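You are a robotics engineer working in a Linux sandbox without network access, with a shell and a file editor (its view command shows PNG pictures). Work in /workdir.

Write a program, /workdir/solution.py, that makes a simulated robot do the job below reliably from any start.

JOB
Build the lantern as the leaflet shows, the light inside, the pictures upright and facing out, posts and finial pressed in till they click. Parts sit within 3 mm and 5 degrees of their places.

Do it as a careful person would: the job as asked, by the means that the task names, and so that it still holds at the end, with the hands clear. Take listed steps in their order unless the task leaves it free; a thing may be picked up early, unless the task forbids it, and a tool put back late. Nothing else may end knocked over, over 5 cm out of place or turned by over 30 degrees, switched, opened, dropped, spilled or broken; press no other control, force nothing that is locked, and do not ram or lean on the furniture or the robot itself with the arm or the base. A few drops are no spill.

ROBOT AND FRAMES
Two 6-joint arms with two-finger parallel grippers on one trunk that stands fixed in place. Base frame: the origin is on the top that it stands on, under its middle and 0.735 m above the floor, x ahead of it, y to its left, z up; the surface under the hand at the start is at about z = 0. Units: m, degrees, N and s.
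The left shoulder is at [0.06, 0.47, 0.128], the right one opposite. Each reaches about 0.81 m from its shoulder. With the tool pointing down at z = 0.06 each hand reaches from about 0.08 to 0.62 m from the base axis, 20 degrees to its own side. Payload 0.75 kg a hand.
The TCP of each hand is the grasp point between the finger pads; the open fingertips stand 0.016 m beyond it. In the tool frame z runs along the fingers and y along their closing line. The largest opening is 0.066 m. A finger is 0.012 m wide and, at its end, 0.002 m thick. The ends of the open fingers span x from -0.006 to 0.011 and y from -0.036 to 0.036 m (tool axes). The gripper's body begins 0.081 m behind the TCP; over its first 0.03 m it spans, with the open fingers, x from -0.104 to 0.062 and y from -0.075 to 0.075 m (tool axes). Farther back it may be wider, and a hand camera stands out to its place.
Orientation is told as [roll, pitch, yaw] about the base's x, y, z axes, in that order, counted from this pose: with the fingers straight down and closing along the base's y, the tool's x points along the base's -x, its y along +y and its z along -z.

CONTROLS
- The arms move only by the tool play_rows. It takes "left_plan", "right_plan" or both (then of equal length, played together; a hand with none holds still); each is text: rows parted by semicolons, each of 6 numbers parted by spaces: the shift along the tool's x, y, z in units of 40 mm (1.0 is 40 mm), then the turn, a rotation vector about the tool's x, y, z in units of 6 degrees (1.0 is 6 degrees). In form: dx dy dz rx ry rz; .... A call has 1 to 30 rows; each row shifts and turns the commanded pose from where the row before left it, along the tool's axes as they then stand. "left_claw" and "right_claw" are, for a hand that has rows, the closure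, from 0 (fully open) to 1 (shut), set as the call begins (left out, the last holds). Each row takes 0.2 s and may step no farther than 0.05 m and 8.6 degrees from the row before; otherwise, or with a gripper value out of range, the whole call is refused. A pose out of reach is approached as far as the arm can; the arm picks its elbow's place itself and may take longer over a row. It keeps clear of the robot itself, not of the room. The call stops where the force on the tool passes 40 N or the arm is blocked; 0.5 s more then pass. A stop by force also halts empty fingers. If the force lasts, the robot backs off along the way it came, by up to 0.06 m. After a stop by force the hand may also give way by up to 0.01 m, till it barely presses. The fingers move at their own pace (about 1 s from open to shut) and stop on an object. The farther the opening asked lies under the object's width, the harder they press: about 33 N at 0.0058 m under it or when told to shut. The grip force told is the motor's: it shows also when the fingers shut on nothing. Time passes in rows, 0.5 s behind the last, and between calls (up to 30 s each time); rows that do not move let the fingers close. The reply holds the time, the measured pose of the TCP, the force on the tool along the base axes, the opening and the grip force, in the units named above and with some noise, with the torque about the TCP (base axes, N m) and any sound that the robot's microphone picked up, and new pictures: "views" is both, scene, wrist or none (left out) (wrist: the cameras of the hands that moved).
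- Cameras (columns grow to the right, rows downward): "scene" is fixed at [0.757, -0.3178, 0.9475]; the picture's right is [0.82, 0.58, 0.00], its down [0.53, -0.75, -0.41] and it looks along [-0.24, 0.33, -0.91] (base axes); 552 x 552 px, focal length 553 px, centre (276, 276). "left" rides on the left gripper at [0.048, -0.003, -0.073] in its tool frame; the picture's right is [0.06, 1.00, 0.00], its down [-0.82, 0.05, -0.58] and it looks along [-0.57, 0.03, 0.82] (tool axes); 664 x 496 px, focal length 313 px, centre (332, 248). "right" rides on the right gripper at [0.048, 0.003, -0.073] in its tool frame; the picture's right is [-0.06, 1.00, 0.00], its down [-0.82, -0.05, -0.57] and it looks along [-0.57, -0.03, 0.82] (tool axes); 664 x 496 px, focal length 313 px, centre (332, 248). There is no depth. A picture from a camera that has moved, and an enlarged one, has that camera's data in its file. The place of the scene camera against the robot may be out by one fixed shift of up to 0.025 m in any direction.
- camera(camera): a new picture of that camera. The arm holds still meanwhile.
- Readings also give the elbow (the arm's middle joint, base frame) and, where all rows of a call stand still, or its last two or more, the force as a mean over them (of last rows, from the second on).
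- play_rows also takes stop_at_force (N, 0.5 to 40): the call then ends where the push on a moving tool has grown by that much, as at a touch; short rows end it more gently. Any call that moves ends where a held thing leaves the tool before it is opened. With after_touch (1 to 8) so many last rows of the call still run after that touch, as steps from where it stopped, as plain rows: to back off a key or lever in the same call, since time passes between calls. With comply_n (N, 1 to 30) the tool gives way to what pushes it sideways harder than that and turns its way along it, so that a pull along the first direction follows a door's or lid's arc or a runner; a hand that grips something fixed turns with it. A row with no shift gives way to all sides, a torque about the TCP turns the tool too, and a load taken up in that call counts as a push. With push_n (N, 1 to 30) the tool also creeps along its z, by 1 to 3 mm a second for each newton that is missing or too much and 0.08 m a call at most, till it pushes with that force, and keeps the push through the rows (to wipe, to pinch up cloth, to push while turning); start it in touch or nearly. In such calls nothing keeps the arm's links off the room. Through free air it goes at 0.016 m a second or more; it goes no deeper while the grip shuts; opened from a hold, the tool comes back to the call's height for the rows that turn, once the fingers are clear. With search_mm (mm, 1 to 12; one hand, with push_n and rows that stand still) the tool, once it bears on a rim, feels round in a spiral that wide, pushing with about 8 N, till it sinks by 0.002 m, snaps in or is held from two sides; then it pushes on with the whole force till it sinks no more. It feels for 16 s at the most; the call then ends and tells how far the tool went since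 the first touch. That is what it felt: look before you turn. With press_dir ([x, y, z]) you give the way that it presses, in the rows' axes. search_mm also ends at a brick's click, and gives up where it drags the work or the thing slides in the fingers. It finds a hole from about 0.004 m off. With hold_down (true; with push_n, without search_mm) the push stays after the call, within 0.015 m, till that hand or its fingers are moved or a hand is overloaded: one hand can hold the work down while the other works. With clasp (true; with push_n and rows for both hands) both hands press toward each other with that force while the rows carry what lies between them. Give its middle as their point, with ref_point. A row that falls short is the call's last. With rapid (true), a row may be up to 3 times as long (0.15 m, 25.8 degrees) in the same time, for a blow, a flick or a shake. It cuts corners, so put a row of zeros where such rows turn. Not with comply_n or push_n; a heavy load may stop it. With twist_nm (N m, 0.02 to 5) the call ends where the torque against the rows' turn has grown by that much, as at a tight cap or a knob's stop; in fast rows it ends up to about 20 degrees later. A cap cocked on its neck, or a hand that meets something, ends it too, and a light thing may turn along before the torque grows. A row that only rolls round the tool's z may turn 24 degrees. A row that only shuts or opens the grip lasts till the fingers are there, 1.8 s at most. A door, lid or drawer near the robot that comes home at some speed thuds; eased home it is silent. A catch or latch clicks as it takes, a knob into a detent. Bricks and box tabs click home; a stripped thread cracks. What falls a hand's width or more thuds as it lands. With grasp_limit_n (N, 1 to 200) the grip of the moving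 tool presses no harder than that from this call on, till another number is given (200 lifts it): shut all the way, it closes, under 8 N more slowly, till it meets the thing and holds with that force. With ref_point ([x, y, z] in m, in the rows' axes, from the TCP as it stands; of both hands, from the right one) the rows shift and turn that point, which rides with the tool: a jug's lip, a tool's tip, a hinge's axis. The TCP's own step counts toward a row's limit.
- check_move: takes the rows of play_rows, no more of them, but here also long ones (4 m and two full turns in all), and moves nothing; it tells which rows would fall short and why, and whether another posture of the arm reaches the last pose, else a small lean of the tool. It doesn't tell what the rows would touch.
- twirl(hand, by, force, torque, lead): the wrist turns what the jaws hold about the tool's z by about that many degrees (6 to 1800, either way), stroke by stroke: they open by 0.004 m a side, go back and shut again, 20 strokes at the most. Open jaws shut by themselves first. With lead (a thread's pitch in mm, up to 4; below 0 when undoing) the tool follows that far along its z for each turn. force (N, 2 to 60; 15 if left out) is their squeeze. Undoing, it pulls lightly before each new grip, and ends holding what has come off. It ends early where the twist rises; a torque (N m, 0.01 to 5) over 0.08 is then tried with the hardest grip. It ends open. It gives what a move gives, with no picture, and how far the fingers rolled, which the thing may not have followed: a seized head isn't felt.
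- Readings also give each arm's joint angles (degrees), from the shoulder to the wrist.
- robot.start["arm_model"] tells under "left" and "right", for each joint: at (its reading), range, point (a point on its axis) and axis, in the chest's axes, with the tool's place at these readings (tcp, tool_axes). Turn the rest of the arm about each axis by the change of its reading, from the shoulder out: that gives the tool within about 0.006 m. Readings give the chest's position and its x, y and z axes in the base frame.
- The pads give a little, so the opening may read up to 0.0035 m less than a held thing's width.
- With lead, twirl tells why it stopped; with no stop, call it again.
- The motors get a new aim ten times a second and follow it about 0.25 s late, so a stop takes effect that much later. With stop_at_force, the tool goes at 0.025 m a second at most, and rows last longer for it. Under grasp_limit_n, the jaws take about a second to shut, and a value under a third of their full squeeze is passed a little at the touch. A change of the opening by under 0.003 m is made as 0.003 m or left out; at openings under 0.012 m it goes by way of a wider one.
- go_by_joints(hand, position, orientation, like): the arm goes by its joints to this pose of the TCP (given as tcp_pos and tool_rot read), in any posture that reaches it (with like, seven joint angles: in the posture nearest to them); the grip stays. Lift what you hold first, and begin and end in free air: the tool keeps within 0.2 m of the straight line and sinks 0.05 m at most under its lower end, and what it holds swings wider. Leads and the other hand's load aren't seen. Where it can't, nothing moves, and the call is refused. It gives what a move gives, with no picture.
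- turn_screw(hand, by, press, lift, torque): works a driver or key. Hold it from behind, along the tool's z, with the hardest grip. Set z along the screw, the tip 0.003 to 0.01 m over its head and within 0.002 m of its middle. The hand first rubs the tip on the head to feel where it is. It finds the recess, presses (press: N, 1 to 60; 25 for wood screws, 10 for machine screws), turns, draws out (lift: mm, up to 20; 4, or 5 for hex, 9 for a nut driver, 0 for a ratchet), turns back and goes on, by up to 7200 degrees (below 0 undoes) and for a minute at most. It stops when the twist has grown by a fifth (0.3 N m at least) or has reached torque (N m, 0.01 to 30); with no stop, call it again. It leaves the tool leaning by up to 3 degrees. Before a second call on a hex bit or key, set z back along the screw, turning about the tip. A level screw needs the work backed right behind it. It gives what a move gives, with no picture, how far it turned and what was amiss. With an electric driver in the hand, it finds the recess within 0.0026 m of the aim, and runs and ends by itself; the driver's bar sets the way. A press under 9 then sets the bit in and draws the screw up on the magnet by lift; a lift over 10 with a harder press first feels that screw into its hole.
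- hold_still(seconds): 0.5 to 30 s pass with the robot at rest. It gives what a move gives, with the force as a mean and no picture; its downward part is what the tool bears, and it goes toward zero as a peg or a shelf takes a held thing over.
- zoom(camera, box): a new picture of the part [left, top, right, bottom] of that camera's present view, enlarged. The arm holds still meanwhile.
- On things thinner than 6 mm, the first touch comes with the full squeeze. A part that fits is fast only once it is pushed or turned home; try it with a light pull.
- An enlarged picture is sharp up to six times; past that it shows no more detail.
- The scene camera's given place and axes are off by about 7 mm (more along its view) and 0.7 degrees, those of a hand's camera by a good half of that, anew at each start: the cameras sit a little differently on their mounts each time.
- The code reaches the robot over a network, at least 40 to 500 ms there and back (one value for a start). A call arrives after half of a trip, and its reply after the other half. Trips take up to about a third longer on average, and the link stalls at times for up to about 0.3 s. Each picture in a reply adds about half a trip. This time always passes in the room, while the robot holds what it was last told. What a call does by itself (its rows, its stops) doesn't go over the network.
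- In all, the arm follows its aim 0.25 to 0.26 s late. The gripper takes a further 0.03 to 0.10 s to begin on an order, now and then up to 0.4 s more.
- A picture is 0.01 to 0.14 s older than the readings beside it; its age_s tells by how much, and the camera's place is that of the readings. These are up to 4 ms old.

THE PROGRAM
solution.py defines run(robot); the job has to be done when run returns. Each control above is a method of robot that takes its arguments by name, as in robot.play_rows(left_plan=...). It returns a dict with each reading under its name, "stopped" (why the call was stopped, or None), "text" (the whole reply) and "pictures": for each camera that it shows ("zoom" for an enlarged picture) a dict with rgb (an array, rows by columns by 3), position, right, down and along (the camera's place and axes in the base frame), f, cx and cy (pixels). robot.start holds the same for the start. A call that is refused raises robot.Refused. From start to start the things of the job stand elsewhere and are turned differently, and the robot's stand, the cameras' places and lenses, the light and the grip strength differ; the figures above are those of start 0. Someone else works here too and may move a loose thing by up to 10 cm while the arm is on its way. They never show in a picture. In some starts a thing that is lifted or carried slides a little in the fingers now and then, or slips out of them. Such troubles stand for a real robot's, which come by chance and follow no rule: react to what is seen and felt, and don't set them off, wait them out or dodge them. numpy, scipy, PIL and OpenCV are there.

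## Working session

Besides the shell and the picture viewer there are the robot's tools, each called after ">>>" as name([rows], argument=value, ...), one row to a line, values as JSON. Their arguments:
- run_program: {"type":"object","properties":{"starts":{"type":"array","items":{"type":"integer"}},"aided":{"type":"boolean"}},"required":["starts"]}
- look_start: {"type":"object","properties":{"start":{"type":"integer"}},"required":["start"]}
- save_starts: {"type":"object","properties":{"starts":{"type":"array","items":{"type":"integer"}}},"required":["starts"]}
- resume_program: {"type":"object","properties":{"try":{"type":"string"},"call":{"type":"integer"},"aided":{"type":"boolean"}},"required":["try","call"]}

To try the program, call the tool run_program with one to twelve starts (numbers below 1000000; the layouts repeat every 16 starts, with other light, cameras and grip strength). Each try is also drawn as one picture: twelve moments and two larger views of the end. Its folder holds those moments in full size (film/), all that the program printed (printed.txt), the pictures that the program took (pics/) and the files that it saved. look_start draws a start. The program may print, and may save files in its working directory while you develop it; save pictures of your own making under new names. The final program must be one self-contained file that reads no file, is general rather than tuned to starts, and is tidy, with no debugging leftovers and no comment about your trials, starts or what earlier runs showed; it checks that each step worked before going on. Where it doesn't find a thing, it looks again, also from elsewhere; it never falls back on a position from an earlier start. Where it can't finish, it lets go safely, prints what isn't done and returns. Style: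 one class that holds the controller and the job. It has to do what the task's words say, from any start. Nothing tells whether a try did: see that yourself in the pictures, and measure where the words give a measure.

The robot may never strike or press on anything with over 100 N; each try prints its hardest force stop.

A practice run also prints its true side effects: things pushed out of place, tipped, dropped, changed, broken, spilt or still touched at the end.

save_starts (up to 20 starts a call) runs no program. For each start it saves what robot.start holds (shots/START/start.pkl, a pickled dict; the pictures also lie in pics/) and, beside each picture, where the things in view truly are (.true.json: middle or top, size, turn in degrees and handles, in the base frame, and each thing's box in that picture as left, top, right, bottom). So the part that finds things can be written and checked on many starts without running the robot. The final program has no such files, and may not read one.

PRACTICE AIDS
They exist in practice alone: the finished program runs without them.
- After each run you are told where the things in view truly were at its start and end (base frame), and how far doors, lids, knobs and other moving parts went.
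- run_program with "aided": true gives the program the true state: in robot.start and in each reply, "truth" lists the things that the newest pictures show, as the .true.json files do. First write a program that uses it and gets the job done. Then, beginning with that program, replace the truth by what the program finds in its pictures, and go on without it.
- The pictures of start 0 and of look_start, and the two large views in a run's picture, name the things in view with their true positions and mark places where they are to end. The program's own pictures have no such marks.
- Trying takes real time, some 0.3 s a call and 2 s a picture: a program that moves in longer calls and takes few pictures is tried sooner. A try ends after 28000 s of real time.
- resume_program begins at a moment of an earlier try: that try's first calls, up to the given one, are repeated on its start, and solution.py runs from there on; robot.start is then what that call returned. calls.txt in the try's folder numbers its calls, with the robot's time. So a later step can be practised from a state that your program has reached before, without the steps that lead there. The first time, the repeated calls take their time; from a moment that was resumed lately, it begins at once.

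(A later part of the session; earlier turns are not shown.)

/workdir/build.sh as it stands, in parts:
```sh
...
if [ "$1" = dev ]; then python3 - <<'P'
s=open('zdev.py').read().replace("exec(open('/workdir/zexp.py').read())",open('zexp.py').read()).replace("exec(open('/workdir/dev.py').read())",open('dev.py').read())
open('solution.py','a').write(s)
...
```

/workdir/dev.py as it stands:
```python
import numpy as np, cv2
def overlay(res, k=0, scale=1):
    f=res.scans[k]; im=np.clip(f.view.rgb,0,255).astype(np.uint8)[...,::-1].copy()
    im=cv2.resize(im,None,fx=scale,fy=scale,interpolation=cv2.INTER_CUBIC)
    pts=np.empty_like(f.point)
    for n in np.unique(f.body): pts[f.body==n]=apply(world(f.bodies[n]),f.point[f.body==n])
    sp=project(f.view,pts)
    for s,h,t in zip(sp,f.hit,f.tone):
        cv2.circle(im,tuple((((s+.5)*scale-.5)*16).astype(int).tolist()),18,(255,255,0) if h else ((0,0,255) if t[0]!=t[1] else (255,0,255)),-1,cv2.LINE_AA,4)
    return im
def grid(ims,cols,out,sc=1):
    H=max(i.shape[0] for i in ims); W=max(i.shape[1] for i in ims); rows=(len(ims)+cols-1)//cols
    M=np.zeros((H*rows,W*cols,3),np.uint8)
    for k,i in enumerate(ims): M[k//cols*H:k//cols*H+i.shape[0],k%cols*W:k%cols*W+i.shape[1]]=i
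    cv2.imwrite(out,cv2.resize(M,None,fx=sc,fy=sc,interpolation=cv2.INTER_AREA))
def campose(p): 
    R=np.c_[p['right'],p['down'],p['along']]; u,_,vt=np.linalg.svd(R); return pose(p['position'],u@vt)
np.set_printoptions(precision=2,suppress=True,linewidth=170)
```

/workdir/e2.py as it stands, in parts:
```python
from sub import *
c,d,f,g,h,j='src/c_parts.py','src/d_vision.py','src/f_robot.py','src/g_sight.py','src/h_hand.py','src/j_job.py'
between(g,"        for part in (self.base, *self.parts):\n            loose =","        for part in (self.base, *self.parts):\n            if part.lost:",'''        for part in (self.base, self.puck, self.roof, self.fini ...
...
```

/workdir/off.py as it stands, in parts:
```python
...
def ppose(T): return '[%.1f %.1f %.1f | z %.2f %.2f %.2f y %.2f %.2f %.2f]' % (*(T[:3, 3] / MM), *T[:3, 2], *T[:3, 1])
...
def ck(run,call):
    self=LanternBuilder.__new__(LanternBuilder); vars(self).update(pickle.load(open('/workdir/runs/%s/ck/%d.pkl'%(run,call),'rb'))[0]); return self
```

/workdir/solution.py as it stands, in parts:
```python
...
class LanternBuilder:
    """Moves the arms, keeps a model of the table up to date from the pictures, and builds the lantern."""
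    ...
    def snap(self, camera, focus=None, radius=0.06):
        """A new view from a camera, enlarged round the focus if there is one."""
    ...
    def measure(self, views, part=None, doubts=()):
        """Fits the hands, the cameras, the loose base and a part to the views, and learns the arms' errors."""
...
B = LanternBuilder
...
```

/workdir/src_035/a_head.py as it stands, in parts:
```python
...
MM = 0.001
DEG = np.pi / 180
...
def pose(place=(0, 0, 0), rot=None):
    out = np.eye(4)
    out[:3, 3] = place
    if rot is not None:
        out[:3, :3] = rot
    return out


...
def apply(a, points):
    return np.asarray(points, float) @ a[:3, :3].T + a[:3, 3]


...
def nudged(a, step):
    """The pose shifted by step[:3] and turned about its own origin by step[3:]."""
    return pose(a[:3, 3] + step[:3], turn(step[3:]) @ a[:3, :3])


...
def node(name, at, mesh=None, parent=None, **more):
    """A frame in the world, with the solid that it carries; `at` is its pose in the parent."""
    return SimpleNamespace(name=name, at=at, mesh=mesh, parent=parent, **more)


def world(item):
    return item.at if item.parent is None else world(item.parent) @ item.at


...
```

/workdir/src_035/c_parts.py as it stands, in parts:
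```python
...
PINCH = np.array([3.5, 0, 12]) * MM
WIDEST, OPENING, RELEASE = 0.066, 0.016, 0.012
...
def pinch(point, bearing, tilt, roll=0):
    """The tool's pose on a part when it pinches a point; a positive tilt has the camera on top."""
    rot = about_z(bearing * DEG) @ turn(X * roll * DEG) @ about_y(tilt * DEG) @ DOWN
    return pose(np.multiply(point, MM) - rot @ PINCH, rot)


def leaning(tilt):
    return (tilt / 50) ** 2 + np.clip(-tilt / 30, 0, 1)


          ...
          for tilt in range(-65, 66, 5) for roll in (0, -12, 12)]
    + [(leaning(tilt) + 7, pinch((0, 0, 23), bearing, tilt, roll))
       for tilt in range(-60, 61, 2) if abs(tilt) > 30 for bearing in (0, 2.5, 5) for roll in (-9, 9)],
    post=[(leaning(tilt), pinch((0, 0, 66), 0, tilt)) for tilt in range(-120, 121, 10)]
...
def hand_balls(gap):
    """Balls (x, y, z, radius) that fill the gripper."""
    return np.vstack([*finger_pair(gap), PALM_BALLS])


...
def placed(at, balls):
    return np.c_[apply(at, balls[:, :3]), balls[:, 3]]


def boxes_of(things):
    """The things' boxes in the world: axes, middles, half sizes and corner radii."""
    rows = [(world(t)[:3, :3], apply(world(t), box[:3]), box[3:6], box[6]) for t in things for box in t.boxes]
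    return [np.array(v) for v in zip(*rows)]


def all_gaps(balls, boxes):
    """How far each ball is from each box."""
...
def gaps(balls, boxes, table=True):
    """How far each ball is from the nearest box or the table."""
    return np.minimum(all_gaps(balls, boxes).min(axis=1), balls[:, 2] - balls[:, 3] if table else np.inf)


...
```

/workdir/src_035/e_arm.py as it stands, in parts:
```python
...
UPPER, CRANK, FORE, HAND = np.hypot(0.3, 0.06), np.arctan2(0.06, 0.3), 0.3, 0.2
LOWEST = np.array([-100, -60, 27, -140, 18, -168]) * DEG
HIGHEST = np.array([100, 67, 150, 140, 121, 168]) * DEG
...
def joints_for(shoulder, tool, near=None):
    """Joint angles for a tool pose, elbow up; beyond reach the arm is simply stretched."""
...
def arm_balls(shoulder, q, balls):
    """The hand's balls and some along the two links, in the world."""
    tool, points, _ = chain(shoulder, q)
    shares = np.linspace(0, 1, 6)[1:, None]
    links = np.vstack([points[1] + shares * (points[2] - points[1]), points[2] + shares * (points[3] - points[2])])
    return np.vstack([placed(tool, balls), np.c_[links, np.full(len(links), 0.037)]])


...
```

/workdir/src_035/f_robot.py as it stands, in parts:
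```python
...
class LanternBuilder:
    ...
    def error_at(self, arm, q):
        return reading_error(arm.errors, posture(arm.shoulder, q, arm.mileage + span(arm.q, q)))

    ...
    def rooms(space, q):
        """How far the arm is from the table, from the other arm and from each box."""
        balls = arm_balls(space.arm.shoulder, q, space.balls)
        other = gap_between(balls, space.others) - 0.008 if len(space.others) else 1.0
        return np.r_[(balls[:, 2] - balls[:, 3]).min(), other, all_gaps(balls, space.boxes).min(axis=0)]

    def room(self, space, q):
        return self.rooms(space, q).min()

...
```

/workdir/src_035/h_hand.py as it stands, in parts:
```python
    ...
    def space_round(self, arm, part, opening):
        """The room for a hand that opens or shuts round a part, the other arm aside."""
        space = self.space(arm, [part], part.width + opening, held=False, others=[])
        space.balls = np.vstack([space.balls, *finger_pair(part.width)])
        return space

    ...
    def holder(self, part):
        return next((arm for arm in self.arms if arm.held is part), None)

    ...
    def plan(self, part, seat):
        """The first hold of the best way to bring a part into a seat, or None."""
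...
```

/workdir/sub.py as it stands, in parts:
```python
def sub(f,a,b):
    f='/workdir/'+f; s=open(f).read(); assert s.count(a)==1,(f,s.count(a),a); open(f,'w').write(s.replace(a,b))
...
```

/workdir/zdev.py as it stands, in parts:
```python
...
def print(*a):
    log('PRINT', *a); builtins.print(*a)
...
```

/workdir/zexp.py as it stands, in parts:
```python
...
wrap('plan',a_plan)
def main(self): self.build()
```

View /workdir/v/a.png

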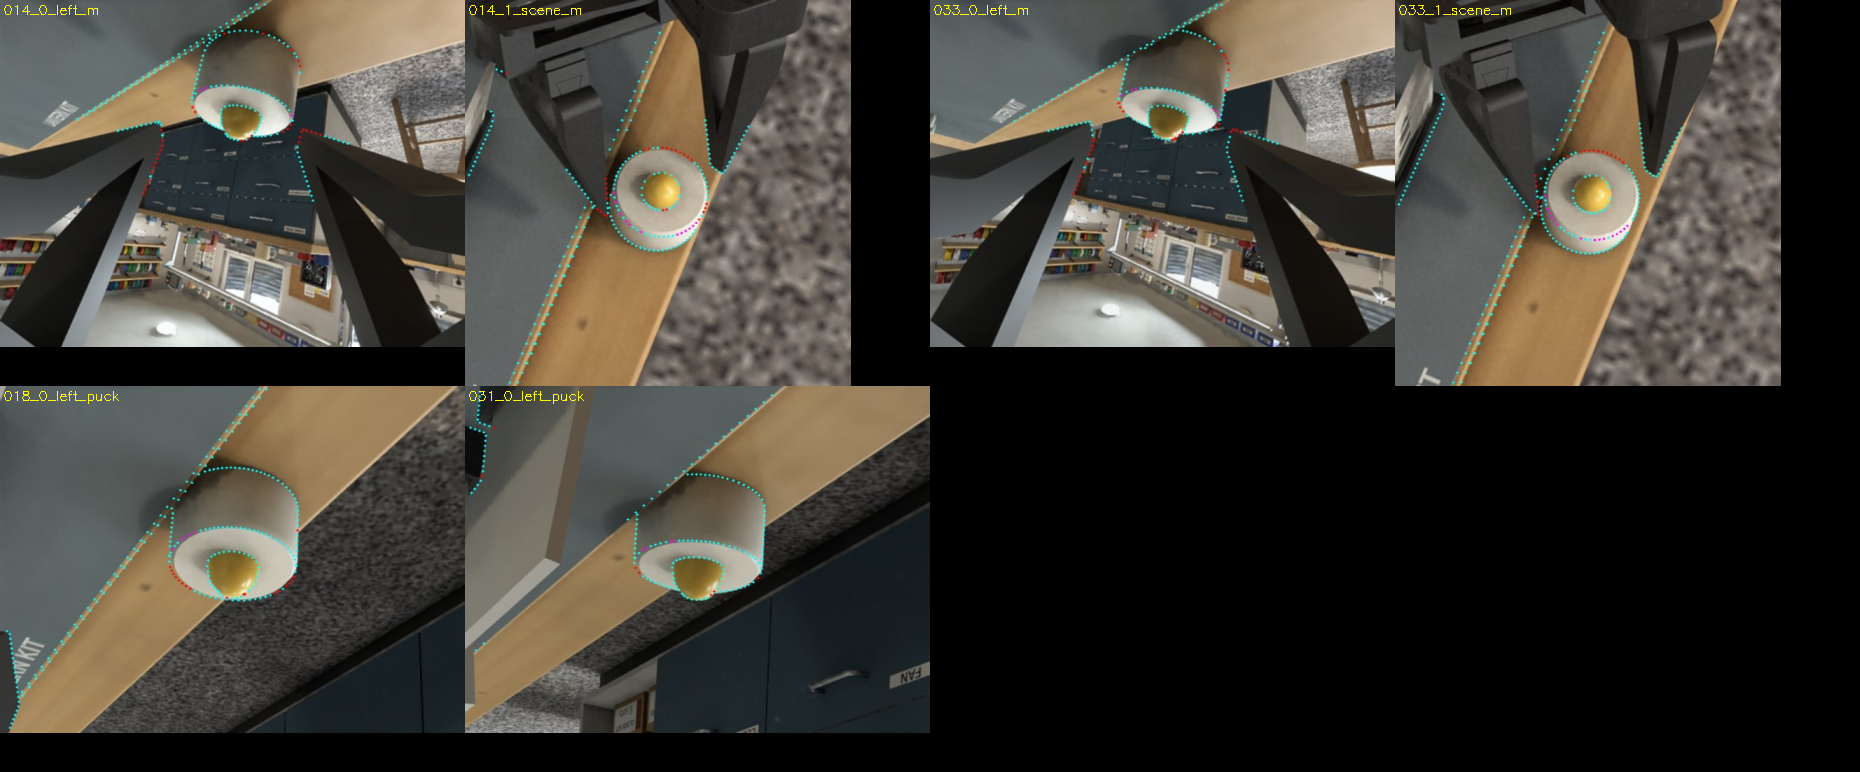

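```bash
cd /workdir && cat > t37.py <<'E'
from off import *
from scipy.optimize import minimize
def what(self,sp,q):
    arm=sp.arm; r=self.rooms(sp,q); j=r.argmin(); names=['table','other']+[t.name for t in self.things if t is not self.puck for _ in t.boxes]
    balls=arm_balls(arm.shoulder,q,sp.balls)
    b=(balls[:,2]-balls[:,3]).argmin() if j==0 else all_gaps(balls,sp.boxes)[:,j-2].argmin()
    return '%s %s'%(names[j],(sp.balls[b]/MM).round(0) if b<len(sp.balls) else 'link')
for run,c in [a.split(':') for a in sys.argv[1:]]:
    self=ck(run,int(c)); part=self.puck; print(run,ppose(world(part)))
    own=boxes_of([node('puck',np.eye(4),boxes=part.boxes)]); hb=hand_balls(part.width+OPENING)
    for arm in self.arms:
        sp=self.space_round(arm,part,OPENING)
        for z in (17,19,21):
          for q3min in (30,40):
            def ev(v):
                g=pinch((0,0,z),*v); tool=pose(world(part)[:3,3])@g
                wrist=tool[:3,3]-HAND*tool[:3,2]; over=max(np.linalg.norm(wrist-arm.shoulder)-0.6,0)
                q=joints_for(arm.shoulder,nudged(tool,-self.error_at(arm,joints_for(arm.shoulder,tool))[0])); qt=joints_for(arm.shoulder,tool)
                pen=np.maximum(LOWEST-q,0).sum()+np.maximum(q-HIGHEST,0).sum()+max(q3min*DEG-q[2],0)+over*10+max(abs(v[2])-22,0)*.01
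                return min(self.room(sp,qt),0.012)-pen*.2,q,qt,g
            best=[]
            rng=np.random.default_rng(0)
            c0=sorted(((-ev(v)[0],tuple(v)) for v in rng.uniform((0,-70,-22),(360,70,22),(1500,3))))[:5]
            for _,v in c0:
                r=minimize(lambda v:-ev(v)[0],v,method='Nelder-Mead',options=dict(maxfev=200,initial_simplex=np.array(v)+np.r_[np.zeros((1,3)),np.eye(3)*4])); best.append((r.fun,tuple(r.x)))
            f,v=min(best); _,q,qt,g=ev(v)
            print(' ',arm.name,'z',z,'q3>=',q3min,'room %.1f'%(-f/MM),np.round(v),(q/DEG).round(),what(self,sp,qt),'own %.1f'%(gaps(placed(g,hb),own,table=False).min()/MM))
E
ls runs/034_start107/ck | sort -n | head -2;  OMP_NUM_THREADS=1 python3 t37.py 035_start113:42 034_start107:$(ls runs/034_start107/ck | sort -n | head -1 | cut -d. -f1)
```

```text
43.pkl
56.pkl
035_start113 [646.4 45.6 -0.0 | z 0.00 -0.02 1.00 y 0.00 1.00 0.02]
  left z 17 q3>= 30 room 4.0 [319. -41. -13.] [-30.  65.  30. -25.  48.  14.] table [ 8. 31. 15.  1.] own 5.9
  left z 17 q3>= 40 room 2.5 [323. -44. -16.] [-30.  61.  40. -29.  39.  14.] table [ 8. 31. 15.  1.] own 5.2
  left z 19 q3>= 30 room 5.6 [319. -41. -14.] [-30.  65.  30. -26.  48.  14.] panel [ 16. -69. -87.   9.] own 5.7
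  left z 19 q3>= 40 room 3.2 [323. -44. -19.] [-30.  61.  40. -33.  40.  15.] table [ 8. 31. 15.  1.] own 4.5
  left z 21 q3>= 30 room 7.1 [320. -41. -15.] [-30.  65.  30. -27.  49.  14.] panel [ 51.   0. -79.  15.] own 5.5
  left z 21 q3>= 40 room 4.1 [322. -45. -21.] [-29.  61.  40. -36.  40.  18.] panel [ 51.   0. -79.  15.] own 4.0
  right z 17 q3>= 30 room -14.4 [ 42. -62.  20.] [ 38.  68.  35.  43.  18. -27.] panel [ 10.  36. -92.  15.] own 4.1
  right z 17 q3>= 40 room -18.4 [ 60. -72. -11.] [  36.   68.   41.   92.   18. -111.] table [ 51.   0. -79.  15.] own 6.3
  right z 19 q3>= 30 room -13.6 [ 43. -63.  20.] [ 38.  68.  36.  48.  18. -32.] panel [ 10.  36. -92.  15.] own 4.1
  right z 19 q3>= 40 room -17.1 [ 60. -74. -17.] [  37.   68.   43.  102.   18. -127.] panel [-10.  36. -92.  15.] own 5.1
  right z 21 q3>= 30 room -12.7 [ 43. -63.  20.] [ 37.  68.  36.  50.  18. -34.] panel [ 10.  36. -92.  15.] own 4.0
  right z 21 q3>= 40 room -16.2 [ 59. -75. -13.] [  37.   67.   43.  105.   18. -126.] board [ 51.   0. -79.  15.] own 6.0
034_start107 [606.3 98.8 10.2 | z 0.05 -0.06 1.00 y 0.86 0.50 -0.01]
  left z 17 q3>= 30 room 5.4 [359. -18. -11.] [-35.  60.  30.   3.  70. -35.] board [ 8. 31. 15.  1.] own 6.7
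  left z 17 q3>= 40 room 1.3 [361. -21. -11.] [-36.  55.  40.   7.  62. -39.] panel [ 15. -38. -61.  10.] own 6.6
  left z 19 q3>= 30 room 6.6 [359. -17. -12.] [-34.  60.  30.   1.  70. -34.] panel [ 16.  69. -87.   9.] own 6.4
  left z 19 q3>= 40 room 2.9 [ -0. -21. -11.] [-36.  55.  40.   6.  62. -38.] panel [ 16.  69. -87.   9.] own 6.5
  left z 21 q3>= 30 room 7.4 [  0. -17. -12.] [-34.  60.  30.   1.  70. -35.] panel [ 15.  46. -74.  11.] own 6.4
  left z 21 q3>= 40 room 3.9 [  0. -20. -12.] [-35.  55.  40.   4.  62. -37.] panel [ 16.  69. -87.   9.] own 6.3
  right z 17 q3>= 30 room -23.3 [ 57. -68.   0.] [ 42.  71.  30.  53.  18. -55.] panel [  4.  34. -27.   8.] own 7.8
  right z 17 q3>= 40 room -29.6 [ 32. -80.  22.] [  49.   71.   40. -129.   18.  157.] table [ 51.   0. -79.  15.] own 3.9
  right z 19 q3>= 30 room -22.1 [ 55. -68.   4.] [ 42.  71.  30.  52.  18. -50.] panel [-11.  37. -37.  10.] own 7.4
  right z 19 q3>= 40 room -27.7 [ 52. -81.  22.] [  42.   71.   40.  134.   18. -113.] table [ 51.   0. -79.  15.] own 3.9
  right z 21 q3>= 30 room -21.2 [ 55. -68.   4.] [ 42.  71.  30.  50.  18. -47.] panel [-11.  37. -37.  10.] own 7.4
  right z 21 q3>= 40 room -25.9 [ 33. -81.  14.] [  49.   70.   40. -127.   18.  147.] board [ 51.   0. -79.  15.] own 5.8
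```

```bash
cd /workdir && for r in 109 111; do grep -E "plan finial|keep_in|INSTALL|Setback|recognise.*finial|lay_down|> take . *finial" runs/035_start$r/log.txt | grep -v "INSTALL p" | cut -c1-170; echo; done; grep -c "no grip brings the finial" runs/03*/log.txt runs/029*/log.txt | grep -v ":0"
```

```text
[18 t11] recognise #3 finial 1 [0.53 0.12 0.03] 0.96 [518.3 119.3 20.2 | z 0.98 0.22 -0.02 y -0.22 0.98 -0.01]
[38 t46] recognise #10 finial 2 [0.53 0.11 0.02] 0.94 [515.8 105.6 20.0 | z 0.98 0.20 0.01 y -0.20 0.98 -0.00]
[54 t81] > lay_down right [416.4 -329.3 13.0 | z 0.00 0.00 1.00 y -0.87 0.50 0.00]
[119 t198] > keep_in_reach
[119 t198]   plan finial left 8.1 
[565 t798] > keep_in_reach
[565 t798]   plan finial left 8.0 
[568 t798] =========== INSTALL roof [0.0 0.0 80.0 | z 0.00 0.00 1.00 y 0.00 1.00 0.00]
[615 t866] =========== INSTALL finial [0.0 0.0 118.0 | z 0.00 0.00 1.00 y 0.00 1.00 0.00]
[615 t866]   plan finial left 8.0 
[631 t897]   plan finial None
[631 t897] PRINT Setback: no grip brings the finial to its place.
[634 t914] =========== INSTALL finial [0.0 0.0 118.0 | z 0.00 0.00 1.00 y 0.00 1.00 0.00]
[634 t914]   plan finial left 2.7 

[18 t12] recognise #3 finial 1 [ 0.73 -0.04  0.03] 0.43 [718.5 -37.2 18.3 | z -0.10 -0.97 -0.22 y 0.99 -0.10 -0.03]
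[19 t12] recognise #4 finial 1 [0.72 0.   0.03] 0.41 [705.0 -7.2 7.3 | z 0.37 0.79 0.49 y -0.90 0.44 -0.03]
[20 t12] recognise #5 finial 1 [0.58 0.23 0.03] 0.95 [570.0 234.1 20.1 | z 0.39 -0.92 -0.02 y 0.92 0.39 -0.00]
[43 t69] recognise #13 finial 2 [0.57 0.22 0.02] 0.67 [563.0 231.0 20.0 | z 0.42 -0.91 -0.01 y 0.91 0.42 0.01]
[90 t166] > keep_in_reach
[90 t166]   plan finial left 6.3 
[528 t780] > keep_in_reach
[528 t780]   plan finial left 6.3 
[531 t780] =========== INSTALL roof [0.0 0.0 80.0 | z 0.00 0.00 1.00 y 0.00 1.00 0.00]
[574 t838] =========== INSTALL finial [0.0 0.0 118.0 | z 0.00 0.00 1.00 y 0.00 1.00 0.00]
[574 t838]   plan finial left 6.3 
[589 t863]   plan finial None
[589 t863] PRINT Setback: no grip brings the finial to its place.
[593 t884] =========== INSTALL finial [0.0 0.0 118.0 | z 0.00 0.00 1.00 y 0.00 1.00 0.00]
[593 t884]   plan finial left 3.1 

runs/030_start61/log.txt:1
runs/030_start63/log.txt:1
runs/031_start73/log.txt:1
runs/031_start76/log.txt:1
runs/031_start79/log.txt:1
runs/033_start92/log.txt:1
runs/033_start95/log.txt:1
runs/035_start109/log.txt:1
runs/035_start111/log.txt:1
```

```bash
cd /workdir && cat > t38.py <<'E'
from off import *
import os
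for run in sys.argv[1:]:
    cks=sorted(int(f[:-4]) for f in os.listdir('runs/%s/ck'%run))
    for c in cks[:3]:
        self=ck(run,c); part=self.puck
        if part.seated or part.lost or self.holder(part): continue
        self.daring=0; self.shunned=[]; t=time.process_time()
        h=self.plan(part,pose(-Z*10*MM)); t=time.process_time()-t
        if h is None: print(run,c,'None %.0fs'%t); continue
        tool=h.at@h.grip; q=joints_for(h.arm.shoulder,tool); sp=self.space_round(h.arm,part,OPENING)
        print(run,c,(world(part)[:3,3]/MM).round(),h.arm.name,'cost %.1f'%h.cost,'relay' if h.then is not None else '','z %.1f'%(apply(h.grip,PINCH)[2]/MM),'room %.1f'%(self.room(sp,q)/MM),(q/DEG).round(),'%.0fs'%t); sys.stdout.flush()
E
cat > /tmp/p.py <<'E'
from sub import *
sub('src/c_parts.py','''    + [(leaning(tilt) + 7, pinch((0, 0, 23), bearing, tilt, roll))
       for tilt in range(-60, 61, 2) if abs(tilt) > 30 for bearing in (0, 2.5, 5) for roll in (-9, 9)],''','''    + [(leaning(tilt) + 5, pinch((0, 0, 20), bearing, tilt, roll))
       for tilt in range(-50, 51, 2) if abs(tilt) > 12 for bearing in (0, 2.5, 5) for roll in (-18, -13, 13, 18)],''')
E
R1="035_start113 034_start97 033_start81 030_start65"; R2="034_start107 033_start91 031_start75 030_start59"
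(OMP_NUM_THREADS=1 python3 t38.py $R1 > /tmp/d1.txt &); OMP_NUM_THREADS=1 python3 t38.py $R2; sleep 30; cat /tmp/d1.txt; PYTHONPATH=. python3 /tmp/p.py; echo NEW; (OMP_NUM_THREADS=1 python3 t38.py $R1 > /tmp/d2.txt &); OMP_NUM_THREADS=1 python3 t38.py $R2; sleep 45; cat /tmp/d2.txt
```

```text
034_start107 43 None 4s
034_start107 56 [607.  98.  11.] left cost 12.3 relay z 19.0 room 3.1 [-34.  55.  40.   0.  61. -34.] 9s
033_start91 42 None 4s
033_start91 56 None 4s
031_start75 42 None 4s
031_start75 56 None 5s
030_start59 42 None 4s
030_start59 56 None 4s
030_start59 81 [606.  93.  11.] left cost 17.7 relay z 23.0 room 2.8 [-41.  56.  39.  24.  63. -30.] 9s
035_start113 42 [646.  46.  -0.] left cost 19.6 relay z 23.0 room 2.1 [-32.  60.  39. -20.  41.  18.] 8s
035_start113 78 [643.  40.  -0.] left cost 21.3 relay z 23.0 room 2.7 [-33.  61.  37. -18.  42.  15.] 9s
035_start113 105 None 4s
034_start97 43 [647.  44.  -0.] left cost 20.2 relay z 23.0 room 1.8 [-32.  61.  37. -19.  42.  16.] 9s
033_start81 44 None 4s
033_start81 58 None 4s
030_start65 43 [646.  46.  -0.] left cost 19.5 relay z 23.0 room 3.1 [-32.  61.  38. -20.  42.  17.] 9s
NEW
034_start107 43 [606.  99.  10.] left cost 14.1 relay z 20.0 room 4.0 [-33.  55.  39.  -3.  62. -31.] 12s
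034_start107 56 [607.  98.  11.] left cost 12.3 relay z 19.0 room 3.1 [-34.  55.  40.   0.  61. -34.] 12s
033_start91 42 [606. 100.  11.] left cost 13.7 relay z 20.0 room 3.5 [-33.  54.  42.  -5.  60. -29.] 12s
033_start91 56 [606. 100.  11.] left cost 13.7 relay z 20.0 room 3.6 [-33.  54.  42.  -5.  60. -29.] 12s
031_start75 42 [607.  98.  11.] left cost 13.0 relay z 20.0 room 5.0 [-33.  55.  40.  -5.  61. -29.] 12s
031_start75 56 [607.  98.  11.] left cost 13.0 relay z 20.0 room 4.3 [-33.  54.  41.  -5.  60. -29.] 12s
030_start59 42 [605. 101.  11.] left cost 13.7 relay z 20.0 room 4.4 [-32.  54.  42.  -6.  61. -29.] 13s
030_start59 56 [605. 101.  11.] left cost 13.7 relay z 20.0 room 4.4 [-32.  54.  42.  -5.  61. -29.] 12s
030_start59 81 [606.  93.  11.] left cost 13.7 relay z 20.0 room 3.4 [-33.  54.  42.  -5.  58. -27.] 12s
035_start113 42 [646.  46.  -0.] left cost 17.0 relay z 20.0 room 4.7 [-30.  61.  38. -29.  42.  18.] 9s
035_start113 78 [643.  40.  -0.] left cost 17.9 relay z 20.0 room 3.4 [-31.  61.  39. -31.  41.  21.] 9s
035_start113 105 [642.  32.   0.] left cost 18.5 relay z 20.0 room 2.0 [-31.  62.  38. -34.  41.  25.] 9s
034_start97 43 [647.  44.  -0.] left cost 16.8 relay z 20.0 room 3.1 [-31.  60.  41. -30.  39.  19.] 9s
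033_start81 44 [645.  47.   0.] left cost 17.1 relay z 20.0 room 3.0 [-30.  60.  42. -31.  38.  20.] 10s
033_start81 58 [645.  47.   0.] left cost 17.1 relay z 20.0 room 2.7 [-31.  59.  42. -31.  38.  20.] 9s
030_start65 43 [646.  46.  -0.] left cost 16.4 relay z 20.0 room 3.4 [-30.  60.  42. -31.  39.  19.] 9s
```

```bash
cd /workdir && grep -n "pinch((0, 0, 20)" src/c_parts.py && cat > /tmp/hook.py <<'E'
_snap=B.snap
def _snap2(self,*a,**k):
    v=_snap(self,*a,**k); v.call=_CALLS[0]; return v
B.snap=_snap2
class _P(pickle.Pickler):
    def persistent_id(self,o):
        if isinstance(o,np.ndarray) and o.ndim==3 and o.shape[0]>100: return 'rgb'
        if isinstance(o,SimpleNamespace) and hasattr(o,'loops'): return 'mesh'
        if isinstance(o,SimpleNamespace) and hasattr(o,'gains'): return 'errors'
_meas=B.measure
def _measure(self,views,part=None,doubts=()):
    os.makedirs('ms',exist_ok=True); keep=[(a.sights,a.rests) for a in self.arms]
    for a in self.arms: a.sights,a.rests=[],[]
    with open('ms/%03d.pkl'%(_N[0]+1),'wb') as f: _P(f).dump(({k:v for k,v in vars(self).items() if k not in('robot','state')},views,part,doubts))
    for a,(s,r) in zip(self.arms,keep): a.sights,a.rests=s,r
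    return _meas(self,views,part,doubts)
B.measure=_measure
E
python3 - <<'E'
s=open('/workdir/zexp_full.py').read().replace("def main(self)",open('/tmp/hook.py').read()+"def main(self)")
open('/workdir/zexp.py','w').write(s)
E
./build.sh dev && mkdir -p /tmp/smoke && cd /tmp/smoke && cat > s.py <<'E'
import pickle,sys
sys.path.insert(0,'/workdir')
import solution as S, numpy as np
from types import SimpleNamespace
st=pickle.load(open('/workdir/shots/0/start.pkl','rb'))
class R:
    start=st; Refused=KeyError
    def camera(s,camera): return dict(pictures={camera:st['pictures'][camera]},text='',stopped=None)
b=S.LanternBuilder(R()); S._SELF[0]=b
b.board.at=S.pose((.47,-.07,.011)); b.things=b.kit
b.measure([b.snap(b.scene)])
import os; print(os.listdir('ms'),os.path.getsize('ms/001.pkl'))
E
python3 s.py; cat log.txt | head -5
```

```text
173:    + [(leaning(tilt) + 5, pinch((0, 0, 20), bearing, tilt, roll))
2248 solution.py
['001.pkl'] 24179
[1 t0] measure #1 scene:0.84/322 lantern 0.94/38
[1 t0]      left moved (-2.3 -3.9 -3.1 | 0.1 0.4 -0.2) sd (7.2 8.4 12.6 | 2.4 2.2 2.1)
[1 t0]      right moved (0.7 0.9 -0.4 | 0.0 -0.0 0.0) sd (15.0 11.8 20.4 | 2.6 2.3 2.4)
[1 t0]      scene moved (-20.4 -2.7 -14.1 | -0.2 -0.7 0.4) sd (3.7 3.1 2.3 | 0.2 0.2 0.1)
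[1 t0]      base moved (0.0 -0.1 -0.0 | 0.0 -0.0 -0.0) sd (0.4 0.4 0.0 | 0.0 0.0 0.4) sup 0.94/38 [470.0 -70.1 29.0 | z -0.00 -0.00 1.00 y 0.00 1.00 0.00]
```

>>> run_program(starts=[110,112,113,120,121,122,123,124,128,129,139,145])

```text
start 110: the program ran to its end; ended at 922 s after 635 calls; force stops 0; side effects: none; picture: runs/036_start110/film.png
truly, at the start (base frame, m): light puck middle [0.399, 0.12, 0.028], turned -9.0 degrees; picture panel middle [0.557, 0.058, 0.051], turned 90.0 degrees; picture panel middle [0.557, 0.16, 0.051], turned 90.0 degrees; picture panel middle [0.472, 0.058, 0.051], turned 90.0 degrees; picture panel middle [0.472, 0.16, 0.051], turned 90.0 degrees; lantern roof middle [0.362, -0.251, 0.03], turned 1.0 degrees; corner post middle [0.555, -0.195, 0.061], turned 90.0 degrees; corner post middle [0.555, -0.265, 0.061], turned 90.0 degrees; corner post middle [0.477, -0.195, 0.061], turned 90.0 degrees; corner post middle [0.477, -0.265, 0.061], turned 90.0 degrees; finial middle [0.505, 0.242, 0.011], turned 94.0 degrees; leaflet middle [0.187, -0.071, 0.133], turned 87.0 degrees; lantern base middle [0.47, -0.07, 0.02], turned 90.0 degrees; lantern kit board middle [0.47, -0.07, 0.013], turned 90.0 degrees
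truly, at the end (base frame, m): picture panel middle [0.503, -0.073, 0.069], turned 92.0 degrees; picture panel middle [0.466, -0.112, 0.069], turned 1.0 degrees; picture panel middle [0.428, -0.076, 0.069], turned -88.0 degrees; lantern roof middle [0.465, -0.075, 0.128], turned -178.0 degrees; corner post middle [0.426, -0.038, 0.068], turned -178.0 degrees; corner post middle [0.429, -0.114, 0.068], turned 92.0 degrees; corner post middle [0.502, -0.035, 0.068], turned 2.0 degrees; corner post middle [0.504, -0.111, 0.068], turned 92.0 degrees; finial middle [0.465, -0.075, 0.156], turned 149.0 degrees
The lantern is built.
real 1512 s, cpu 161 s

start 112: the program ran to its end; ended at 939 s after 650 calls; force stops 0; side effects: none; picture: runs/036_start112/film.png
truly, at the start (base frame, m): light puck middle [0.58, -0.067, 0.028], turned 23.0 degrees; picture panel middle [0.557, 0.058, 0.051], turned 90.0 degrees; picture panel middle [0.557, 0.16, 0.051], turned 90.0 degrees; picture panel middle [0.472, 0.058, 0.051], turned 90.0 degrees; picture panel middle [0.472, 0.16, 0.051], turned 90.0 degrees; lantern roof middle [0.389, -0.36, 0.03], turned -33.0 degrees; corner post middle [0.555, -0.195, 0.061], turned 90.0 degrees; corner post middle [0.555, -0.265, 0.061], turned 90.0 degrees; corner post middle [0.477, -0.195, 0.061], turned 90.0 degrees; corner post middle [0.477, -0.265, 0.061], turned 90.0 degrees; finial middle [0.479, 0.244, 0.012], turned 75.0 degrees; leaflet middle [0.2, -0.1, 0.133], turned 90.0 degrees; lantern base middle [0.47, -0.07, 0.02], turned 90.0 degrees; lantern kit board middle [0.47, -0.07, 0.013], turned 90.0 degrees
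truly, at the end (base frame, m): picture panel middle [0.506, -0.072, 0.069], turned 91.0 degrees; picture panel middle [0.467, -0.034, 0.069], turned -179.0 degrees; lantern roof middle [0.468, -0.073, 0.128], turned 91.0 degrees; corner post middle [0.429, -0.035, 0.068], turned -179.0 degrees; corner post middle [0.431, -0.111, 0.068], turned 91.0 degrees; corner post middle [0.505, -0.034, 0.068], turned 91.0 degrees; corner post middle [0.507, -0.11, 0.068], turned -179.0 degrees; finial middle [0.468, -0.073, 0.156], turned 160.0 degrees; leaflet middle [0.2, -0.1, 0.133], turned 90.0 degrees
Setback: the base is not where it was.
The lantern is built.
real 1506 s, cpu 169 s

start 113: the program ran to its end; ended at 1281 s after 731 calls; force stops 0; side effects: none; picture: runs/036_start113/film.png
truly, at the start (base frame, m): light puck middle [0.647, 0.041, 0.017], turned 152.0 degrees; picture panel middle [0.557, 0.008, 0.051], turned 90.0 degrees; picture panel middle [0.557, 0.11, 0.051], turned 90.0 degrees; picture panel middle [0.472, 0.008, 0.051], turned 90.0 degrees; picture panel middle [0.472, 0.11, 0.051], turned 90.0 degrees; lantern roof middle [0.38, -0.315, 0.03], turned 90.0 degrees; corner post middle [0.555, -0.245, 0.061], turned 90.0 degrees; corner post middle [0.555, -0.315, 0.061], turned 90.0 degrees; corner post middle [0.477, -0.245, 0.061], turned 90.0 degrees; corner post middle [0.477, -0.315, 0.061], turned 90.0 degrees; finial middle [0.431, -0.218, 0.02], turned -33.0 degrees; leaflet middle [0.186, -0.109, 0.133], turned 91.0 degrees; lantern base middle [0.47, -0.12, 0.02], turned 90.0 degrees; lantern kit board middle [0.47, -0.12, 0.013], turned 90.0 degrees
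truly, at the end (base frame, m): picture panel middle [0.468, -0.155, 0.069], turned 1.0 degrees; picture panel middle [0.467, -0.08, 0.069], turned -179.0 degrees; picture panel middle [0.505, -0.117, 0.069], turned 90.0 degrees; lantern roof middle [0.466, -0.118, 0.128], turned -90.0 degrees; corner post middle [0.505, -0.155, 0.068], turned 91.0 degrees; corner post middle [0.429, -0.156, 0.068], turned 90.0 degrees; corner post middle [0.505, -0.079, 0.068], turned 90.0 degrees; corner post middle [0.429, -0.08, 0.068], turned 0.0 degrees; finial middle [0.466, -0.118, 0.156], turned -52.0 degrees; leaflet middle [0.186, -0.109, 0.133], turned 91.0 degrees; lantern base middle [0.467, -0.117, 0.02], turned 91.0 degrees
The lantern is built.
real 1956 s, cpu 231 s

start 120: the program ran to its end; ended at 973 s after 629 calls; force stops 0; side effects: none; picture: runs/036_start120/film.png
truly, at the start (base frame, m): light puck middle [0.522, -0.355, 0.028], turned -38.0 degrees; picture panel middle [0.557, 0.058, 0.051], turned 90.0 degrees; picture panel middle [0.557, 0.16, 0.051], turned 90.0 degrees; picture panel middle [0.472, 0.058, 0.051], turned 90.0 degrees; picture panel middle [0.472, 0.16, 0.051], turned 90.0 degrees; lantern roof middle [0.38, -0.265, 0.03], turned 90.0 degrees; corner post middle [0.555, -0.195, 0.061], turned 90.0 degrees; corner post middle [0.555, -0.265, 0.061], turned 90.0 degrees; corner post middle [0.477, -0.195, 0.061], turned 90.0 degrees; corner post middle [0.477, -0.265, 0.061], turned 90.0 degrees; finial middle [0.421, -0.149, 0.02], turned -98.0 degrees; leaflet middle [0.162, -0.059, 0.133], turned 89.0 degrees; lantern base middle [0.47, -0.07, 0.02], turned 90.0 degrees; lantern kit board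 middle [0.47, -0.07, 0.013], turned 90.0 degrees
truly, at the end (base frame, m): picture panel middle [0.466, -0.034, 0.069], turned -179.0 degrees; picture panel middle [0.504, -0.072, 0.069], turned 91.0 degrees; picture panel middle [0.428, -0.072, 0.069], turned -89.0 degrees; lantern roof middle [0.466, -0.072, 0.128], turned -89.0 degrees; corner post middle [0.505, -0.109, 0.068], turned 91.0 degrees; corner post middle [0.429, -0.11, 0.068], turned 91.0 degrees; corner post middle [0.504, -0.033, 0.068], turned 0.0 degrees; corner post middle [0.428, -0.034, 0.068], turned -89.0 degrees; finial middle [0.466, -0.072, 0.156], turned -159.0 degrees
The lantern is built.
real 1593 s, cpu 207 s

start 121: the program ran to its end; ended at 1054 s after 687 calls; force stops 0; side effects: none; picture: runs/036_start121/film.png
truly, at the start (base frame, m): light puck middle [0.359, 0.003, 0.028], turned 102.0 degrees; picture panel middle [0.557, 0.058, 0.051], turned 90.0 degrees; picture panel middle [0.557, 0.16, 0.051], turned 90.0 degrees; picture panel middle [0.472, 0.058, 0.051], turned 90.0 degrees; picture panel middle [0.472, 0.16, 0.051], turned 90.0 degrees; lantern roof middle [0.543, -0.346, 0.03], turned 2.0 degrees; corner post middle [0.555, -0.195, 0.061], turned 90.0 degrees; corner post middle [0.555, -0.265, 0.061], turned 90.0 degrees; corner post middle [0.477, -0.195, 0.061], turned 90.0 degrees; corner post middle [0.477, -0.265, 0.061], turned 90.0 degrees; finial middle [0.652, 0.122, 0.009], turned 174.0 degrees; leaflet middle [0.194, -0.042, 0.133], turned 88.0 degrees; lantern base middle [0.47, -0.07, 0.02], turned 90.0 degrees; lantern kit board middle [0.47, -0.07, 0.013], turned 90.0 degrees
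truly, at the end (base frame, m): picture panel middle [0.467, -0.111, 0.069], turned 0.0 degrees; picture panel middle [0.505, -0.073, 0.069], turned 90.0 degrees; picture panel middle [0.467, -0.035, 0.069], turned -180.0 degrees; lantern roof middle [0.467, -0.073, 0.128], turned 90.0 degrees; corner post middle [0.505, -0.111, 0.068], turned 91.0 degrees; corner post middle [0.429, -0.111, 0.068], turned 90.0 degrees; corner post middle [0.505, -0.035, 0.068], turned 0.0 degrees; corner post middle [0.429, -0.035, 0.068], turned -90.0 degrees; finial middle [0.467, -0.073, 0.156], turned -94.0 degrees
The lantern is built.
real 1741 s, cpu 212 s

start 122: the program ran to its end; ended at 978 s after 644 calls; force stops 0; side effects: none; picture: runs/036_start122/film.png
truly, at the start (base frame, m): light puck middle [0.356, -0.009, 0.028], turned -139.0 degrees; picture panel middle [0.557, 0.058, 0.051], turned 90.0 degrees; picture panel middle [0.557, 0.16, 0.051], turned 90.0 degrees; picture panel middle [0.472, 0.058, 0.051], turned 90.0 degrees; picture panel middle [0.472, 0.16, 0.051], turned 90.0 degrees; lantern roof middle [0.469, -0.359, 0.03], turned 172.0 degrees; corner post middle [0.555, -0.195, 0.061], turned 90.0 degrees; corner post middle [0.555, -0.265, 0.061], turned 90.0 degrees; corner post middle [0.477, -0.195, 0.061], turned 90.0 degrees; corner post middle [0.477, -0.265, 0.061], turned 90.0 degrees; finial middle [0.641, -0.054, 0.009], turned 120.0 degrees; leaflet middle [0.179, -0.045, 0.133], turned 89.0 degrees; lantern base middle [0.47, -0.07, 0.02], turned 90.0 degrees; lantern kit board middle [0.47, -0.07, 0.013], turned 90.0 degrees
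truly, at the end (base frame, m): picture panel middle [0.505, -0.072, 0.069], turned 91.0 degrees; picture panel middle [0.468, -0.111, 0.069], turned 1.0 degrees; lantern roof middle [0.468, -0.073, 0.128], turned 1.0 degrees; corner post middle [0.429, -0.035, 0.068], turned -180.0 degrees; corner post middle [0.43, -0.111, 0.068], turned 90.0 degrees; corner post middle [0.505, -0.035, 0.068], turned 1.0 degrees; corner post middle [0.506, -0.111, 0.068], turned 91.0 degrees; finial middle [0.468, -0.073, 0.156], turned -125.0 degrees
The lantern is built.
real 1603 s, cpu 175 s

start 123: the program ran to its end; ended at 984 s after 702 calls; force stops 1, the hardest at 40 N; side effects: none; picture: runs/036_start123/film.png
truly, at the start (base frame, m): light puck middle [0.606, 0.1, 0.028], turned -15.0 degrees; picture panel middle [0.557, 0.108, 0.051], turned 90.0 degrees; picture panel middle [0.557, 0.21, 0.051], turned 90.0 degrees; picture panel middle [0.472, 0.108, 0.051], turned 90.0 degrees; picture panel middle [0.472, 0.21, 0.051], turned 90.0 degrees; lantern roof middle [0.388, -0.181, 0.03], turned -72.0 degrees; corner post middle [0.555, -0.145, 0.061], turned 90.0 degrees; corner post middle [0.555, -0.215, 0.061], turned 90.0 degrees; corner post middle [0.477, -0.145, 0.061], turned 90.0 degrees; corner post middle [0.477, -0.215, 0.061], turned 90.0 degrees; finial middle [0.393, 0.263, 0.02], turned -65.0 degrees; leaflet middle [0.165, -0.039, 0.133], turned 93.0 degrees; lantern base middle [0.47, -0.02, 0.02], turned 90.0 degrees; lantern kit board middle [0.47, -0.02, 0.013], turned 90.0 degrees
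truly, at the end (base frame, m): picture panel middle [0.504, -0.021, 0.069], turned 90.0 degrees; lantern roof middle [0.466, -0.021, 0.128], turned 179.0 degrees; corner post middle [0.504, -0.059, 0.068], turned 90.0 degrees; corner post middle [0.428, -0.058, 0.068], turned 90.0 degrees; corner post middle [0.504, 0.017, 0.068], turned 89.0 degrees; corner post middle [0.428, 0.018, 0.068], turned 90.0 degrees; finial middle [0.466, -0.021, 0.156], turned 152.0 degrees
The lantern is built.
real 1644 s, cpu 204 s

start 124: the program ran to its end; ended at 1034 s after 657 calls; force stops 0; side effects: none; picture: runs/036_start124/film.png
truly, at the start (base frame, m): light puck middle [0.376, 0.109, 0.028], turned -75.0 degrees; picture panel middle [0.557, 0.058, 0.051], turned 90.0 degrees; picture panel middle [0.557, 0.16, 0.051], turned 90.0 degrees; picture panel middle [0.472, 0.058, 0.051], turned 90.0 degrees; picture panel middle [0.472, 0.16, 0.051], turned 90.0 degrees; lantern roof middle [0.479, -0.364, 0.03], turned -70.0 degrees; corner post middle [0.555, -0.195, 0.061], turned 90.0 degrees; corner post middle [0.555, -0.265, 0.061], turned 90.0 degrees; corner post middle [0.477, -0.195, 0.061], turned 90.0 degrees; corner post middle [0.477, -0.265, 0.061], turned 90.0 degrees; finial middle [0.609, 0.111, 0.02], turned -106.0 degrees; leaflet middle [0.187, -0.064, 0.133], turned 93.0 degrees; lantern base middle [0.47, -0.07, 0.02], turned 90.0 degrees; lantern kit board middle [0.47, -0.07, 0.013], turned 90.0 degrees
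truly, at the end (base frame, m): picture panel middle [0.467, -0.031, 0.069], turned -178.0 degrees; picture panel middle [0.506, -0.068, 0.069], turned 92.0 degrees; picture panel middle [0.43, -0.071, 0.069], turned -88.0 degrees; lantern roof middle [0.467, -0.07, 0.128], turned 92.0 degrees; corner post middle [0.428, -0.033, 0.068], turned -178.0 degrees; corner post middle [0.431, -0.109, 0.068], turned 92.0 degrees; corner post middle [0.504, -0.03, 0.068], turned 92.0 degrees; corner post middle [0.507, -0.106, 0.068], turned -178.0 degrees; finial middle [0.467, -0.07, 0.156], turned -84.0 degrees
The lantern is built.
real 1633 s, cpu 185 s

start 128: the program ran to its end; ended at 887 s after 645 calls; force stops 1, the hardest at 40 N; side effects: none; picture: runs/036_start128/film.png
truly, at the start (base frame, m): light puck middle [0.58, -0.067, 0.028], turned 23.0 degrees; picture panel middle [0.557, 0.058, 0.051], turned 90.0 degrees; picture panel middle [0.557, 0.16, 0.051], turned 90.0 degrees; picture panel middle [0.472, 0.058, 0.051], turned 90.0 degrees; picture panel middle [0.472, 0.16, 0.051], turned 90.0 degrees; lantern roof middle [0.389, -0.36, 0.03], turned -33.0 degrees; corner post middle [0.555, -0.195, 0.061], turned 90.0 degrees; corner post middle [0.555, -0.265, 0.061], turned 90.0 degrees; corner post middle [0.477, -0.195, 0.061], turned 90.0 degrees; corner post middle [0.477, -0.265, 0.061], turned 90.0 degrees; finial middle [0.479, 0.244, 0.012], turned 75.0 degrees; leaflet middle [0.2, -0.1, 0.133], turned 90.0 degrees; lantern base middle [0.47, -0.07, 0.02], turned 90.0 degrees; lantern kit board middle [0.47, -0.07, 0.013], turned 90.0 degrees
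truly, at the end (base frame, m): picture panel middle [0.504, -0.069, 0.069], turned 93.0 degrees; picture panel middle [0.468, -0.109, 0.069], turned 3.0 degrees; picture panel middle [0.463, -0.033, 0.069], turned -177.0 degrees; lantern roof middle [0.467, -0.071, 0.128], turned 93.0 degrees; corner post middle [0.426, -0.035, 0.068], turned -177.0 degrees; corner post middle [0.43, -0.111, 0.068], turned 93.0 degrees; corner post middle [0.502, -0.031, 0.068], turned 93.0 degrees; corner post middle [0.506, -0.106, 0.068], turned -87.0 degrees; finial middle [0.467, -0.071, 0.156], turned 164.0 degrees; leaflet middle [0.2, -0.1, 0.133], turned 90.0 degrees
The lantern is built.
real 1506 s, cpu 161 s

start 129: the program ran to its end; ended at 1296 s after 779 calls; force stops 0; side effects: none; picture: runs/036_start129/film.png
truly, at the start (base frame, m): light puck middle [0.647, 0.041, 0.017], turned 152.0 degrees; picture panel middle [0.557, 0.008, 0.051], turned 90.0 degrees; picture panel middle [0.557, 0.11, 0.051], turned 90.0 degrees; picture panel middle [0.472, 0.008, 0.051], turned 90.0 degrees; picture panel middle [0.472, 0.11, 0.051], turned 90.0 degrees; lantern roof middle [0.38, -0.315, 0.03], turned 90.0 degrees; corner post middle [0.555, -0.245, 0.061], turned 90.0 degrees; corner post middle [0.555, -0.315, 0.061], turned 90.0 degrees; corner post middle [0.477, -0.245, 0.061], turned 90.0 degrees; corner post middle [0.477, -0.315, 0.061], turned 90.0 degrees; finial middle [0.431, -0.218, 0.02], turned -33.0 degrees; leaflet middle [0.186, -0.109, 0.133], turned 91.0 degrees; lantern base middle [0.47, -0.12, 0.02], turned 90.0 degrees; lantern kit board middle [0.47, -0.12, 0.013], turned 90.0 degrees
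truly, at the end (base frame, m): picture panel middle [0.465, -0.161, 0.069], turned 2.0 degrees; picture panel middle [0.462, -0.085, 0.069], turned -178.0 degrees; picture panel middle [0.502, -0.122, 0.069], turned 92.0 degrees; lantern roof middle [0.463, -0.123, 0.128], turned -88.0 degrees; corner post middle [0.503, -0.16, 0.068], turned 92.0 degrees; corner post middle [0.427, -0.162, 0.068], turned 92.0 degrees; corner post middle [0.501, -0.084, 0.068], turned 92.0 degrees; corner post middle [0.425, -0.086, 0.068], turned 1.0 degrees; finial middle [0.463, -0.123, 0.156], turned -178.0 degrees; leaflet middle [0.186, -0.109, 0.133], turned 91.0 degrees; lantern base middle [0.464, -0.123, 0.02], turned 92.0 degrees
Setback: the fingers missed the puck.
The lantern is built.
real 2048 s, cpu 253 s

start 139: the program ran to its end; ended at 1044 s after 647 calls; force stops 0; side effects: none; picture: runs/036_start139/film.png
truly, at the start (base frame, m): light puck middle [0.606, 0.1, 0.028], turned -15.0 degrees; picture panel middle [0.557, 0.108, 0.051], turned 90.0 degrees; picture panel middle [0.557, 0.21, 0.051], turned 90.0 degrees; picture panel middle [0.472, 0.108, 0.051], turned 90.0 degrees; picture panel middle [0.472, 0.21, 0.051], turned 90.0 degrees; lantern roof middle [0.388, -0.181, 0.03], turned -72.0 degrees; corner post middle [0.555, -0.145, 0.061], turned 90.0 degrees; corner post middle [0.555, -0.215, 0.061], turned 90.0 degrees; corner post middle [0.477, -0.145, 0.061], turned 90.0 degrees; corner post middle [0.477, -0.215, 0.061], turned 90.0 degrees; finial middle [0.393, 0.262, 0.02], turned -65.0 degrees; leaflet middle [0.165, -0.039, 0.133], turned 93.0 degrees; lantern base middle [0.47, -0.02, 0.02],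 turned 90.0 degrees; lantern kit board middle [0.47, -0.02, 0.013], turned 90.0 degrees
truly, at the end (base frame, m): picture panel middle [0.469, 0.017, 0.069], turned 179.0 degrees; picture panel middle [0.506, -0.022, 0.069], turned 89.0 degrees; picture panel middle [0.467, -0.059, 0.069], turned -1.0 degrees; lantern roof middle [0.468, -0.021, 0.128], turned 179.0 degrees; corner post middle [0.505, -0.06, 0.068], turned 89.0 degrees; corner post middle [0.429, -0.058, 0.068], turned 89.0 degrees; corner post middle [0.507, 0.016, 0.068], turned 89.0 degrees; corner post middle [0.431, 0.018, 0.068], turned 89.0 degrees; finial middle [0.468, -0.021, 0.156], turned 88.0 degrees
Setback: the finial is not where it was.
The lantern is built.
real 1635 s, cpu 194 s

start 145: the program ran to its end; ended at 964 s after 706 calls; force stops 0; side effects: none; picture: runs/036_start145/film.png
truly, at the start (base frame, m): light puck middle [0.647, 0.041, 0.017], turned 152.0 degrees; picture panel middle [0.557, 0.008, 0.051], turned 90.0 degrees; picture panel middle [0.557, 0.11, 0.051], turned 90.0 degrees; picture panel middle [0.472, 0.008, 0.051], turned 90.0 degrees; picture panel middle [0.472, 0.11, 0.051], turned 90.0 degrees; lantern roof middle [0.38, -0.315, 0.03], turned 90.0 degrees; corner post middle [0.555, -0.245, 0.061], turned 90.0 degrees; corner post middle [0.555, -0.315, 0.061], turned 90.0 degrees; corner post middle [0.477, -0.245, 0.061], turned 90.0 degrees; corner post middle [0.477, -0.315, 0.061], turned 90.0 degrees; finial middle [0.431, -0.218, 0.02], turned -33.0 degrees
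truly, at the end (base frame, m): picture panel middle [0.465, -0.159, 0.069], turned -2.0 degrees; picture panel middle [0.429, -0.12, 0.069], turned -92.0 degrees; picture panel middle [0.468, -0.083, 0.069], turned 178.0 degrees; picture panel middle [0.505, -0.122, 0.069], turned 88.0 degrees; lantern roof middle [0.467, -0.121, 0.128], turned -92.0 degrees; corner post middle [0.504, -0.161, 0.068], turned 88.0 degrees; corner post middle [0.428, -0.158, 0.068], turned 88.0 degrees; corner post middle [0.506, -0.085, 0.068], turned 88.0 degrees; corner post middle [0.43, -0.082, 0.068], turned -2.0 degrees; finial middle [0.467, -0.121, 0.156], turned -51.0 degrees; leaflet middle [0.186, -0.109, 0.133], turned 91.0 degrees; lantern base middle [0.467, -0.121, 0.02], turned 88.0 degrees; lantern kit board middle [0.47, -0.12, 0.013], turned 90.0 degrees
The lantern is built.
real 1627 s, cpu 221 s
```

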